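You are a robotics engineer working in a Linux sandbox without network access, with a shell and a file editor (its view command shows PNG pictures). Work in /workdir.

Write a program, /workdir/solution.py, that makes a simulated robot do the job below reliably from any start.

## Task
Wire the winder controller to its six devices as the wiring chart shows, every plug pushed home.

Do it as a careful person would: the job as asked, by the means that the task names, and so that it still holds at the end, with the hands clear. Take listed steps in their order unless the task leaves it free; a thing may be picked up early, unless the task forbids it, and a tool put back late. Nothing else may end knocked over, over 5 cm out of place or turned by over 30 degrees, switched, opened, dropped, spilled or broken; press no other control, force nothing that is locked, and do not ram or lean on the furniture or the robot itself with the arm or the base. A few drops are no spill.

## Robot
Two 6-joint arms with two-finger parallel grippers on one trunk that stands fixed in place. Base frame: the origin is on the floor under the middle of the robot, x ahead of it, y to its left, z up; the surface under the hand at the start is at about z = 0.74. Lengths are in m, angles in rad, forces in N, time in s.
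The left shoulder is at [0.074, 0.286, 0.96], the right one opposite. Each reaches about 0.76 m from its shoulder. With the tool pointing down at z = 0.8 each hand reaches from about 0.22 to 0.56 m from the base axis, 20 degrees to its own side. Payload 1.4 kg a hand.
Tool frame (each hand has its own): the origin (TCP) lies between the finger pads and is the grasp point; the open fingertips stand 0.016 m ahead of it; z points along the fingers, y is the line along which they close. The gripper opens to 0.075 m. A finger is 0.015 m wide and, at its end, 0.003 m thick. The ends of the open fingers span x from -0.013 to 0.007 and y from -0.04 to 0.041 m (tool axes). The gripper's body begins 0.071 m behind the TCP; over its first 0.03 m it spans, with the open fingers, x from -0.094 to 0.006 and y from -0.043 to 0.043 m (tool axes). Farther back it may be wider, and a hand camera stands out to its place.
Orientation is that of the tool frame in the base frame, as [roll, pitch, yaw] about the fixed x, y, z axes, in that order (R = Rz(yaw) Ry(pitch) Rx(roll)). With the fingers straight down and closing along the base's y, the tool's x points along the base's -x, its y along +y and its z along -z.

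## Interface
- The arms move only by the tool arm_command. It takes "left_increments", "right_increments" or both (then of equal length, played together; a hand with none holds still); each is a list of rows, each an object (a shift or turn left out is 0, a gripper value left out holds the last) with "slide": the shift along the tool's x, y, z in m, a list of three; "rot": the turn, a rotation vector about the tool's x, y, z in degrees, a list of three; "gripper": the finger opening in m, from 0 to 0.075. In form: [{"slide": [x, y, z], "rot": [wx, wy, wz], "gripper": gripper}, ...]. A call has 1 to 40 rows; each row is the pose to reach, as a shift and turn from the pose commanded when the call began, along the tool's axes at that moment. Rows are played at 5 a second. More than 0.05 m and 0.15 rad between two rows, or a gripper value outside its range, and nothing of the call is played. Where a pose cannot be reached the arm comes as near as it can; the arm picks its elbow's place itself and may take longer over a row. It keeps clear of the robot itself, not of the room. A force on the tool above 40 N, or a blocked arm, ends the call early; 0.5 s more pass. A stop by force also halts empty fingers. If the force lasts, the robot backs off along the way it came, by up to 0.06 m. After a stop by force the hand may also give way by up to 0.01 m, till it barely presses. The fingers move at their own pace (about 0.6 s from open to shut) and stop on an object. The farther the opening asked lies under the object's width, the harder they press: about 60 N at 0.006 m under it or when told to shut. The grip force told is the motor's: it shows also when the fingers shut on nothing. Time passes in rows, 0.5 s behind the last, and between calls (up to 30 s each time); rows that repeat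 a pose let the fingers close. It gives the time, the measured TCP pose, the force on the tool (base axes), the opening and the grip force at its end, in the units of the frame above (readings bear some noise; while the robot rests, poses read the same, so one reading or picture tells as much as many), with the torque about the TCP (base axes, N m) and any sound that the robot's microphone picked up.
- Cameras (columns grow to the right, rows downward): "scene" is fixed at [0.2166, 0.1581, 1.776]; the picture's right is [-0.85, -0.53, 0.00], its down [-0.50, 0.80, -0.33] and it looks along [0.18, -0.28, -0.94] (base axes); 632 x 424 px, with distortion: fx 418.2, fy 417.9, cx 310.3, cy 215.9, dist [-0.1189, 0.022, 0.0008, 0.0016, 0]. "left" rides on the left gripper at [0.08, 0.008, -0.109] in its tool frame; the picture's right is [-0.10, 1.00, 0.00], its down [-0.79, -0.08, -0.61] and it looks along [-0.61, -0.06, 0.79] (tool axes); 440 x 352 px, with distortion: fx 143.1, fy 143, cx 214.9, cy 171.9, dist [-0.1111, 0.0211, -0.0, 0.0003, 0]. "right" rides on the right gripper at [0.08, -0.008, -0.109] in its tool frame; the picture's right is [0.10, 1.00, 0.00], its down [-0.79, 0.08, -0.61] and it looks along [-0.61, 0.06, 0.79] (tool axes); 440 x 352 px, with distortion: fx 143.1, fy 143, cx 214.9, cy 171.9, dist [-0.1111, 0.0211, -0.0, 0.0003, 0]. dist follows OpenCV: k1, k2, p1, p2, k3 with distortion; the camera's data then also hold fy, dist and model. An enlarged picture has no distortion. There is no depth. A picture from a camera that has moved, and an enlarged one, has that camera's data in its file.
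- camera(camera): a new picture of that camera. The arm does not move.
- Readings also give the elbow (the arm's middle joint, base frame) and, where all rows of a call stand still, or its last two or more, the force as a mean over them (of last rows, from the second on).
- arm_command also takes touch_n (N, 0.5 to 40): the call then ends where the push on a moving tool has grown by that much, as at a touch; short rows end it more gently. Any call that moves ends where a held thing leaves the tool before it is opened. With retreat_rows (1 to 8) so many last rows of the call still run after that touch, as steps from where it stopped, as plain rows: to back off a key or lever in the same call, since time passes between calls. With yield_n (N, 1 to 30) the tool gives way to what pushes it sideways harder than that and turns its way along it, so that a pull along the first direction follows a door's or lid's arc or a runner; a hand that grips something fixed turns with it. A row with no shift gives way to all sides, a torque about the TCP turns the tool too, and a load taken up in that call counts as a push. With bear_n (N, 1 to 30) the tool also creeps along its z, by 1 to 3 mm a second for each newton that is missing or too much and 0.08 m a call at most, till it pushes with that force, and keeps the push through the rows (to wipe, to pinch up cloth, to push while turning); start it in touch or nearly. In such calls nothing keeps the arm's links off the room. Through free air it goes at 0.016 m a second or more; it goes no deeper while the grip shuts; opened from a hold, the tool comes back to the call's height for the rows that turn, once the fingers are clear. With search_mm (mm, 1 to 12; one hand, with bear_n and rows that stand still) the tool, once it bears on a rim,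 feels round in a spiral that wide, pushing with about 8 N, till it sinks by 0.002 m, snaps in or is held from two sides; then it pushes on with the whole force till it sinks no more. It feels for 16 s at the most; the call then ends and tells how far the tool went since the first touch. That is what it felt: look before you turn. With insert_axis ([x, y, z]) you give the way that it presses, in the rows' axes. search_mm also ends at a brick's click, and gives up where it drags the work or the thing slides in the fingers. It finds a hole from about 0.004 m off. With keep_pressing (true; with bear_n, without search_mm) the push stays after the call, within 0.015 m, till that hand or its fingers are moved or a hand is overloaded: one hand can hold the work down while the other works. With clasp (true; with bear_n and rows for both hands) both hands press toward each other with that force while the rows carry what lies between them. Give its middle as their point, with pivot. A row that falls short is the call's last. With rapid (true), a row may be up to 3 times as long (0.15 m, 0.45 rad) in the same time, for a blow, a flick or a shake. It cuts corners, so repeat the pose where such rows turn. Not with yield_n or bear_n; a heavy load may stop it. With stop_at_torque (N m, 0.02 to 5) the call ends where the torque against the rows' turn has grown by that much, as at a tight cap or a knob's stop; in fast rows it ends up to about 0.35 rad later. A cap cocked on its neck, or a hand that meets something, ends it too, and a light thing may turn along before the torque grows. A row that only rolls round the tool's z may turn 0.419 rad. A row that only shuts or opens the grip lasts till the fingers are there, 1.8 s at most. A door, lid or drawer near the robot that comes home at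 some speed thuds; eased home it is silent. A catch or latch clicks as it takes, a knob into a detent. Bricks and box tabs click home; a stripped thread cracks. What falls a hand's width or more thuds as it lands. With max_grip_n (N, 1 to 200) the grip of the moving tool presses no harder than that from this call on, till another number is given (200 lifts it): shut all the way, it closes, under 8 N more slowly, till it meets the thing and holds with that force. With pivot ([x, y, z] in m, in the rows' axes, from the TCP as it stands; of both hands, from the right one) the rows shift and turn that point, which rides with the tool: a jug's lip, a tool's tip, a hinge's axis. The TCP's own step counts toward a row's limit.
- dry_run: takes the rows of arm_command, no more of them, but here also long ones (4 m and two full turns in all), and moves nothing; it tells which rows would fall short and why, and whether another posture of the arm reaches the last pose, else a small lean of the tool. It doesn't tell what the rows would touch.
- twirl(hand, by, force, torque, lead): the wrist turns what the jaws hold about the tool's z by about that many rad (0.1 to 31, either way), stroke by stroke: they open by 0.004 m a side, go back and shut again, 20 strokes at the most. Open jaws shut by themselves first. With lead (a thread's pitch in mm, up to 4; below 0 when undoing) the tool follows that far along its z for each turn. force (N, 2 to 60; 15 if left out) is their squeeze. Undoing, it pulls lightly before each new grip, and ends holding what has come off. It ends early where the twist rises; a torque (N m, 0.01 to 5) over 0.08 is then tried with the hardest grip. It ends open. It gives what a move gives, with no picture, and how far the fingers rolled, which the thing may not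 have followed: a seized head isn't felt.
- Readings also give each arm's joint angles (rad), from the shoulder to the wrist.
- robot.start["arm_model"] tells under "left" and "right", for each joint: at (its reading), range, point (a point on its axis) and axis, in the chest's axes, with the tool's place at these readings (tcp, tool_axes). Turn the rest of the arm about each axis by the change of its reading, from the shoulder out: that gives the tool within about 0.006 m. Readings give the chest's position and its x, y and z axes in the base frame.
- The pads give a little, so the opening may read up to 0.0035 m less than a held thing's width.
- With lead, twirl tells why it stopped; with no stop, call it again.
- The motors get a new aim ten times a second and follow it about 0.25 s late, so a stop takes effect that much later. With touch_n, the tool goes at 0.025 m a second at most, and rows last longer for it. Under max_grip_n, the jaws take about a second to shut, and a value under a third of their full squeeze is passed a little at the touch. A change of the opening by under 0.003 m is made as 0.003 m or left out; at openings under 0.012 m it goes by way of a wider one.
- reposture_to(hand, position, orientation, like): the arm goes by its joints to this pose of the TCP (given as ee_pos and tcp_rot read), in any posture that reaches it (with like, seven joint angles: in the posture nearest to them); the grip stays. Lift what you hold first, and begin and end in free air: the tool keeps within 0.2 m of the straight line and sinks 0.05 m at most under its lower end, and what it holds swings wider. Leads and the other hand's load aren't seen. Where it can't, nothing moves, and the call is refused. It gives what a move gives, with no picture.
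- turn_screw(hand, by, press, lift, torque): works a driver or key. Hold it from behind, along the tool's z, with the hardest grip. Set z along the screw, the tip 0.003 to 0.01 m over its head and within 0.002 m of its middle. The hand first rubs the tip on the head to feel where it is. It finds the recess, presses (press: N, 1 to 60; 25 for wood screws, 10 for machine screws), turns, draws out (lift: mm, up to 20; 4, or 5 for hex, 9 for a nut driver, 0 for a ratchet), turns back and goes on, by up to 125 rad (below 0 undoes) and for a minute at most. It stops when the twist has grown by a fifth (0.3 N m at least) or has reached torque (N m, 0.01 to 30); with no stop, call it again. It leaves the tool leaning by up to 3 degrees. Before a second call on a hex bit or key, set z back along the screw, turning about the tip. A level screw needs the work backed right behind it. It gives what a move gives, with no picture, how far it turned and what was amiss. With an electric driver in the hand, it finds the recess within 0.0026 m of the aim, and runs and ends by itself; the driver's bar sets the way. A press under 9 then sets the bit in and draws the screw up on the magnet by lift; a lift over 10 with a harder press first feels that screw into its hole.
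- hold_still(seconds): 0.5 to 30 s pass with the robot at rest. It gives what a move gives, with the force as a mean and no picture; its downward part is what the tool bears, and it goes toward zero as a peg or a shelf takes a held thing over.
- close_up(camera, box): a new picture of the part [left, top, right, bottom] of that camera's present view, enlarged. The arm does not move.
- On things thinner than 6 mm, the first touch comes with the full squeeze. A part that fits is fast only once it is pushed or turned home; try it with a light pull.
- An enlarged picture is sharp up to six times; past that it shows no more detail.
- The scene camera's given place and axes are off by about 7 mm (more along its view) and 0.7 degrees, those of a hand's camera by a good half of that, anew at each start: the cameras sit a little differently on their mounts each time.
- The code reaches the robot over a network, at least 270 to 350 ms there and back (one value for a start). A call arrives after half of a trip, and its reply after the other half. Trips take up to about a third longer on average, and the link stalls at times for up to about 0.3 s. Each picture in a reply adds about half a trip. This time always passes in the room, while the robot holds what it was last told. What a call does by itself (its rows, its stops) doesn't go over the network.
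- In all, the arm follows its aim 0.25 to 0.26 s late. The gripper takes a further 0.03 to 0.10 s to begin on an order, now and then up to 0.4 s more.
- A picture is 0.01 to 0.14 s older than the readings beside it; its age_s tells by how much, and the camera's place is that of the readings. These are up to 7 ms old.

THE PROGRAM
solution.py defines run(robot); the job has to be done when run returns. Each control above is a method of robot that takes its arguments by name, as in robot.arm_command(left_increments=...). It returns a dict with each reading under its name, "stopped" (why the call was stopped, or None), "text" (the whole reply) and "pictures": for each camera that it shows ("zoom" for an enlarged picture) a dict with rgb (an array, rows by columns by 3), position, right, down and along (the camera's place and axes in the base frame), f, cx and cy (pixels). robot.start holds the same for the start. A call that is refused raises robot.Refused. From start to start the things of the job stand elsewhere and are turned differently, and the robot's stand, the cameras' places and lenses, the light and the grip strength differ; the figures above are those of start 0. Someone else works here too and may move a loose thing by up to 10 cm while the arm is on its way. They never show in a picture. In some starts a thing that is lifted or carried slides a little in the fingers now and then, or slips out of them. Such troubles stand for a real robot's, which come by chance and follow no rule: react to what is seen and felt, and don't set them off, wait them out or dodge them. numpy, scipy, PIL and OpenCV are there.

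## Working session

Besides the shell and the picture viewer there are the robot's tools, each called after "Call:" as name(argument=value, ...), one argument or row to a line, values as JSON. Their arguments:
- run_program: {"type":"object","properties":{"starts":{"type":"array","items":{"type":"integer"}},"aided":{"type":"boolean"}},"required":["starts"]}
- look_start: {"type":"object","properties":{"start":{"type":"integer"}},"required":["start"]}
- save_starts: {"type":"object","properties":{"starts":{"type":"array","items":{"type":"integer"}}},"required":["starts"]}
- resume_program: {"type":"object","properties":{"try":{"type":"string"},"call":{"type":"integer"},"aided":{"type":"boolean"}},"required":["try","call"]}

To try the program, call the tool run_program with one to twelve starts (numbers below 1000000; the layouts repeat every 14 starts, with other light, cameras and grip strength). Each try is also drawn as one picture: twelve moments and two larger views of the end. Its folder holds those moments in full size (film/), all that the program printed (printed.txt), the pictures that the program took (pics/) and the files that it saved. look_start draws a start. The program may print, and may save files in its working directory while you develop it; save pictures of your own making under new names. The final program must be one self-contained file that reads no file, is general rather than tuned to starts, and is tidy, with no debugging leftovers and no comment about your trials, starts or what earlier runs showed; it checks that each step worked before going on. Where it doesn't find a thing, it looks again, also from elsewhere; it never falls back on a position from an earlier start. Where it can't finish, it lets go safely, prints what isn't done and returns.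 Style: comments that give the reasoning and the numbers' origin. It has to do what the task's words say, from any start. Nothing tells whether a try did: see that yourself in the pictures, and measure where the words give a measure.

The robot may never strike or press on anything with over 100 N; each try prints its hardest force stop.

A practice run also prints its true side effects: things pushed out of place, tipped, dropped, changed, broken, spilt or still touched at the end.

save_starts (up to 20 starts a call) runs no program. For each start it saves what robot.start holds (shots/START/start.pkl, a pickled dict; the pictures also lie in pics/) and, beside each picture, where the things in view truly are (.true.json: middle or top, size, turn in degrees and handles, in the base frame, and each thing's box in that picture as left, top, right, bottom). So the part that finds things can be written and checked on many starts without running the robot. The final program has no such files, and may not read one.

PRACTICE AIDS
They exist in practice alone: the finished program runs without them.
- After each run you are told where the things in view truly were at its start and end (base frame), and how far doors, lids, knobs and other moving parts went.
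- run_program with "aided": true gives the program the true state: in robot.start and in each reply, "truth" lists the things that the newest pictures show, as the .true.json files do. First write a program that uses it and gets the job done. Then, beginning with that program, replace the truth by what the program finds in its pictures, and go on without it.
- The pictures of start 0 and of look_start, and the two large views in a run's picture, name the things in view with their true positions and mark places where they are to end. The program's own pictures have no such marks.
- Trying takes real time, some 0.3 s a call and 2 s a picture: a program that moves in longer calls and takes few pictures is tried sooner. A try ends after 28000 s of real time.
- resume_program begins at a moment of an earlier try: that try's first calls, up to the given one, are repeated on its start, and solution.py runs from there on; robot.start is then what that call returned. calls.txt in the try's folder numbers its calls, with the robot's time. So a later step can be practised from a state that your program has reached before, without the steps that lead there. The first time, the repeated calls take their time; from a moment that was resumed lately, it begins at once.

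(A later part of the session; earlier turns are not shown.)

```bash
cd /workdir; python dev/showv.py runs/030_start105/views.pkl 3 40,41,42,63,64,65,66,68,72; cat src/40_plugs.py
```

```text
# ---- Plugs in pictures -------------------------------------------------------------------
# Hue and half its range, in degrees; the bench is green, at about 140.
HUES = {"red": (358, 13), "orange": (23, 11), "yellow": (49, 14), "blue": (213, 20), "purple": (272, 33)}
COLOURS = [*HUES, "white"]
# The plug's radius along its axis, the cord included, for telling what it hides.
PROFILE = np.array([(-0.05, CORD_RADIUS + 0.001), (TAIL, CONE_RADII[0]), (BARREL_REAR - 1e-5, CONE_RADII[1]),
                    (BARREL_REAR, BARREL_RADIUS), (BARREL_FRONT, BARREL_RADIUS), (BARREL_FRONT + 1e-5, NUT_RADIUS),
                    (NUT_FRONT, NUT_RADIUS), (NUT_FRONT + 1e-5, PIN_RADIUS), (PIN_TIP, PIN_RADIUS)])


def colour_masks(rgb):
    """Which pixels have each lead's colour, and which the grey of metal or the bench's green."""
    hue, saturation, value = cv2.split(cv2.cvtColor(cv2.GaussianBlur(rgb, (0, 0), 0.8) / 255, cv2.COLOR_RGB2HSV))
    masks = {name: (np.abs((hue - middle + 180) % 360 - 180) < half) & (saturation > 0.3) & (value > 0.15)
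             for name, (middle, half) in HUES.items()}
    masks["bench"] = (np.abs(hue - 140) < 30) & (saturation > 0.3)
    bench = np.median(value[masks["bench"]]) if masks["bench"].any() else 0.5
    masks["grey"] = (saturation < 0.3) & (value > 0.5 * bench)
    masks["white"] = (saturation < 0.22) & (value > 1.2 * bench)
    return masks


def hull_mask(view, solids, margin=0):
    """The pixels covered by convex solids, each given by its corners."""
    mask = np.zeros(view.rgb.shape[:2], np.uint8)
    for corners in solids:
        if (carry(inverse(view.camera), corners)[:, 2] > 0.02).all():
            cv2.fillConvexPoly(mask, cv2.convexHull(np.round(view.project(corners)).astype(np.int32)), 1)
    return cv2.dilate(mask, np.ones((2 * margin + 1,) * 2)) > 0


def finger_mask(view, margin=2):
    sections = carry(view.tool, finger_sections(view.width))
    return hull_mask(view, np.concatenate([sections[:, 1:], sections[:, :-1]], 2).reshape(-1, 8, 3), margin)


def pick_pixels(view, mask, pixels, outside=False):
    rows, columns = (np.clip(np.round(pixels[..., k]).astype(int), 0, mask.shape[1 - k] - 1) for k in (1, 0))
    return np.where(view.inside(pixels), mask[rows, columns], outside)


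def facing(plug, eye):
    """The plug's frame, rolled so that its z points toward the eye."""
    axis = plug[..., :3, 0]
    across = unit(np.cross(eye - plug[..., :3, 3], axis))
    return pose(np.stack([axis, across, np.cross(axis, across)], -1), plug[..., :3, 3])


def surface(along, radius, angles):
    """Points round the axis in a facing frame; angle 0 faces the eye."""
    along, radius, angles = np.broadcast_arrays(np.reshape(along, (-1, 1)), np.reshape(radius, (-1, 1)), angles)
    return np.stack([along, radius * np.sin(angles), radius * np.cos(angles)], -1).reshape(-1, 3)


PROBES = {"barrel": surface([-0.015, -0.01, -0.005, 0, 0.005], BARREL_RADIUS, np.radians([-50, 0, 50])),
          "cone": surface([-0.031, -0.026, -0.022], [CORD_RADIUS, 0.004, 0.005], [0.0]),
          "nut": surface([0.0105, 0.014], NUT_RADIUS, np.radians([-45, 0, 45])),
          "pin": surface([0.02, 0.025], PIN_RADIUS, [0.0]),
          "beside": surface([-0.027, -0.014, -0.005, 0.004], [0.0095, 0.011, 0.011, 0.011], np.radians([-90, 90]))}


def plug_likeness(view, colour, plugs):
    """0 to 1 for each of the poses: a coloured barrel and cone, a grey nut and pin, and nothing like it beside."""
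    frames, masks = facing(plugs, view.eye)[..., None, :, :], masks_of(view)
    pixels = {part: view.project(carry(frames, points)) for part, points in PROBES.items()}
    light = {part: sample(view.rgb[..., 1], pixels[part]) for part in pixels}
    score = 1.0
    for part, where in pixels.items():
        coloured = pick_pixels(view, masks[colour], where)
        if colour == "white" and part != "barrel":     # the nut is a duller white
            coloured &= light[part] > 0.83 * np.median(light["barrel"], -1, keepdims=True)
        good = {"barrel": coloured, "cone": coloured, "beside": ~coloured}.get(
            part, pick_pixels(view, masks["grey"], where) & ~coloured)
        shown = ~pick_pixels(view, masks["fingers"], where, outside=True)
        # A hidden probe counts as half a hit.
        share = np.where(shown, good, 0.5).mean(-1)
        score = score * {"barrel": share ** 2, "cone": 0.5 + share / 2, "pin": 0.7 + 0.3 * share}.get(part, share)
    return score


def masks_of(view):
    if not hasattr(view, "masks"):
        view.masks = dict(colour_masks(view.rgb), fingers=finger_mask(view) if hasattr(view, "tool") else None)
    return view.masks


def find_plugs(view, colour, hidden):
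    """Plugs of a colour that lie on the bench, as (likeness, frame); hidden masks the pixels of other things."""
    mask = cv2.morphologyEx((masks_of(view)[colour] & ~hidden).astype(np.uint8), cv2.MORPH_CLOSE, np.ones((3, 3)))
    depth = cv2.distanceTransform(mask, cv2.DIST_L2, 5)
    rows, columns = np.nonzero((depth > 2.5) & (depth == cv2.dilate(depth, np.ones((5, 5)))))
    places = view.on_level(np.column_stack([columns, rows]), LYING_Z)
    radii = depth[rows, columns] * view.pixel_size(places)
    found, tried = [], []
    for k in np.argsort(-radii):
        # A barrel is 8 mm in radius, a cord 2; farther off than 0.55 m a plug is too small to judge.
        if (0.005 < radii[k] < 0.013 and norm(places[k] - view.eye) < 0.55
                and all(norm(places[k] - other) > 0.007 for other in tried)):
            tried.append(places[k])
            axes = level(np.radians(np.arange(0, 360, 7.5)))[:, None]
            plugs = frame(places[k] + axes * np.linspace(-0.006, 0.016, 12)[:, None], axes).reshape(-1, 4, 4)
            scores = plug_likeness(view, colour, plugs)
            best = plugs[scores > 0.97 * scores.max()] if scores.max() > 0.3 else []
            if len(best):
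                found.append((scores.max(), frame(best[:, :3, 3].mean(0), unit(best[:, :3, 0].mean(0)))))
    plugs = []
    for score, plug in sorted(found, key=lambda item: -item[0]):
        if all(norm(plug[:3, 3] - other[:3, 3]) > 0.016 for _, other in plugs):
            plugs.append((score, plug))
    return plugs


def alike(plug, other):
    """Whether two sightings are of a plug that hasn't moved, within what a view from above can tell."""
    distance, angle = gap(plug, other)
    return distance < 0.015 and angle < rad(20)


def plug_edges(plug, eye):
    """Points on the edges of a plug that the eye can see, and points just beyond them along those edges."""
    seen_from = facing(plug, eye)
    eye = carry(inverse(seen_from), eye)
    points, ahead = [], []
    for first, last, count in ((1, 2, 5), (3, 4, 12), (5, 6, 3), (7, 8, 4)):       # outlines of the four parts
        along, radius = np.linspace(PROFILE[first], PROFILE[last], count + 2).T
        slope = (radius[-1] - radius[0]) / (along[-1] - along[0])
        angle = math.acos(np.clip((radius[0] + slope * (eye[0] - along[0])) / eye[2], -1, 1))
        points.append(surface(along[1:-1], radius[1:-1], [-angle, angle]))
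        ahead.append(surface(along[2:], radius[2:], [-angle, angle]))
    for along, radius in ((BARREL_REAR, BARREL_RADIUS), (BARREL_FRONT, BARREL_RADIUS if eye[0] < 0 else NUT_RADIUS),
                          (NUT_FRONT, NUT_RADIUS), (PIN_TIP - 0.0007, PIN_RADIUS - 0.0002)):
        points.append(surface(along, radius, CIRCLE))
        ahead.append(surface(along, radius, CIRCLE + 0.02))
    points, ahead = np.concatenate(points), np.concatenate(ahead)
    sight = points + unit(eye - points) * np.arange(0.001, 0.04, 0.001)[:, None, None]
    seen = (norm(sight[..., 1:]) > np.interp(sight[..., 0], *PROFILE.T, right=0) - 0.0001).all(0)
    local = inverse(plug) @ seen_from
    return carry(local, points[seen]), carry(local, ahead[seen])


def fit_plug(view, plug, expected, spread):
    """Fits a plug's frame to the edges in a view; also gives the share of its edges that were found.

    It is drawn toward the expected frame, by the spread of the shift (x, y, z) and the turn (y, z) in that frame.
    """
    image = cv2.GaussianBlur(view.rgb, (0, 0), 0.7)
    millimetre = 0.001 / view.pixel_size(plug[:3, 3])

    def moved(numbers):
        return expected @ pose(turn(np.r_[0, numbers[3:]]), numbers[:3])

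    start = inverse(expected) @ plug
    numbers, share = np.r_[start[:3, 3], -math.asin(start[2, 0]), heading_of(start[:3, 0])], 0.0
    for reach in (2.5, 2.0, 1.5, 1.0, 0.8, 0.8):   # mm to each side of where an edge should be
        points, ahead = plug_edges(moved(numbers), view.eye)
        pixels = view.project(carry(moved(numbers), points))
        normals = unit(view.project(carry(moved(numbers), ahead)) - pixels) @ [[0, 1], [-1, 0]]
        shown = ~pick_pixels(view, masks_of(view)["fingers"], pixels, outside=True)
        if shown.sum() < 25:
            return plug, 0.0
        points, pixels, normals = points[shown], pixels[shown], normals[shown]
        steps = np.linspace(-1, 1, 41)[:, None] * max(reach * millimetre, 2.0)
        strength = norm(np.gradient(sample(image, pixels + steps[..., None] * normals), steps[:, 0], axis=0))
        # The strongest change of colour across the edge counts, a near one more than a far one.
        peak = (strength * (1 - 0.5 * (steps / steps[-1]) ** 2)).argmax(0)
        height = np.take_along_axis(strength, peak[None], 0)[0]
        weight = (np.abs(steps - steps[peak, 0]) < 2) * np.maximum(strength - 0.7 * height, 0) + 1e-9
        offsets = (steps * weight).sum(0) / weight.sum(0) / millimetre
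        trust = np.clip(height / 8, 0, 1) * (peak % 40 > 0)
        slopes = np.column_stack([dot(view.project(carry(moved(numbers + 1e-5 * change), points)) - pixels, normals)
                                  for change in np.eye(5)]) / 1e-5 / millimetre
        step = np.zeros(5)
        for _ in range(6):
            # Neighbouring points err together, so each counts as less sure (0.6 mm) than it is.
            weight = trust / (1 + ((offsets - slopes @ step) / (0.35 * reach)) ** 2) / 0.6 ** 2
            step = np.linalg.solve((slopes.T * weight) @ slopes + np.diag(spread ** -2.0),
                                   (slopes.T * weight) @ offsets - numbers / spread ** 2)
        numbers = numbers + step
        share = np.mean((np.abs(offsets - slopes @ step) < max(0.45, 0.7 / millimetre)) & (trust > 0.4))
    return moved(numbers), float(share)


def fit_lying(view, plug):
    # It may rest on a cord or a base plate, and the arm's calibration is good to about 2 mm.
    lying = frame(np.r_[plug[:2, 3], LYING_Z], level(heading_of(plug[:3, 0])))
    return fit_plug(view, plug, lying, np.array([0.02, 0.02, 0.002, 0.04, 0.5]))


def plug_solids(plug, margin=0.0005):
    """Corners of convex solids that cover a plug: pin, nut and barrel, cone and the start of the cord."""
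    parts = ((NUT_FRONT, PIN_TIP, PIN_RADIUS), (BARREL_REAR, NUT_FRONT, NUT_RADIUS), (-0.04, BARREL_REAR, CONE_RADII[1]))
    return [carry(plug, surface([rear, front], radius + margin, CIRCLE[::3])) for rear, front, radius in parts]


def fit_socket(view, row, socket, *plugs):
    """A socket's frame shifted within its face onto the ring as seen past the plugs, and the correlation (up to 1)."""
    hidden = masks_of(view)["fingers"] | hull_mask(view, [part for plug in plugs for part in plug_solids(plug)], 1)
    step, half, play = 0.0002, 100, 30             # a patch 40 mm across that may be shifted by 6 mm
    z, y = np.mgrid[-half - play:half + play + 1, -half - play:half + play + 1] * step
    radius = np.hypot(y, z)
    # The light parts: round the hole and outside the controller's dark ring, or the device's white ring.
    light = ((radius > 0.0056) & (radius < 0.0096) | (radius > RING_RADIUS[row]) if row == "controller"
             else (radius > 0.0094) & (radius < RING_RADIUS[row]))
    pattern = cv2.GaussianBlur(light.astype(np.float32), (0, 0), 2)
    y, z, radius = (grid[play:-play, play:-play] for grid in (y, z, radius))
    pixels = view.project(carry(socket, np.stack([0 * y, y, z], -1)))
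    shown = (~pick_pixels(view, hidden, pixels, outside=True) & (radius < half * step)).astype(np.float32)
    if shown.mean() < 0.05:
        return socket, 0.0
    patch = np.log(sample(view.rgb @ np.float32([0.2, 0.2, 0.6]), pixels) + 25).astype(np.float32)
    scores = np.nan_to_num(cv2.matchTemplate(pattern, patch, cv2.TM_CCOEFF_NORMED, mask=shown), posinf=0)
    best = np.unravel_index(scores.argmax(), scores.shape)
    return socket @ pose(np.eye(3), [0, (play - best[1]) * step, (play - best[0]) * step]), float(scores.max())


def standing_out(view, row, socket, colour):
    """How far a plug of that colour stands out of a socket; None if the view shows none there."""
    for _ in range(2):
        socket = fit_socket(view, row, socket, seat(socket), seat(socket) @ back_by(0.008))[0]
    plugs = seat(socket) @ back_by(np.arange(-0.003, 0.0131, 0.001))
    likeness = plug_likeness(view, colour, plugs)
    if likeness.max() < 0.25:
        return None
    # The hole keeps the plug on the socket's axis, so only its depth is free.
    plug = fit_plug(view, plugs[likeness > 0.97 * likeness.max()].mean(0), seat(socket), np.array([0.01, 0.0004, 0.0004, 0.02, 0.02]))[0]
    return -carry(inverse(seat(socket)), plug[:3, 3])[0]
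```

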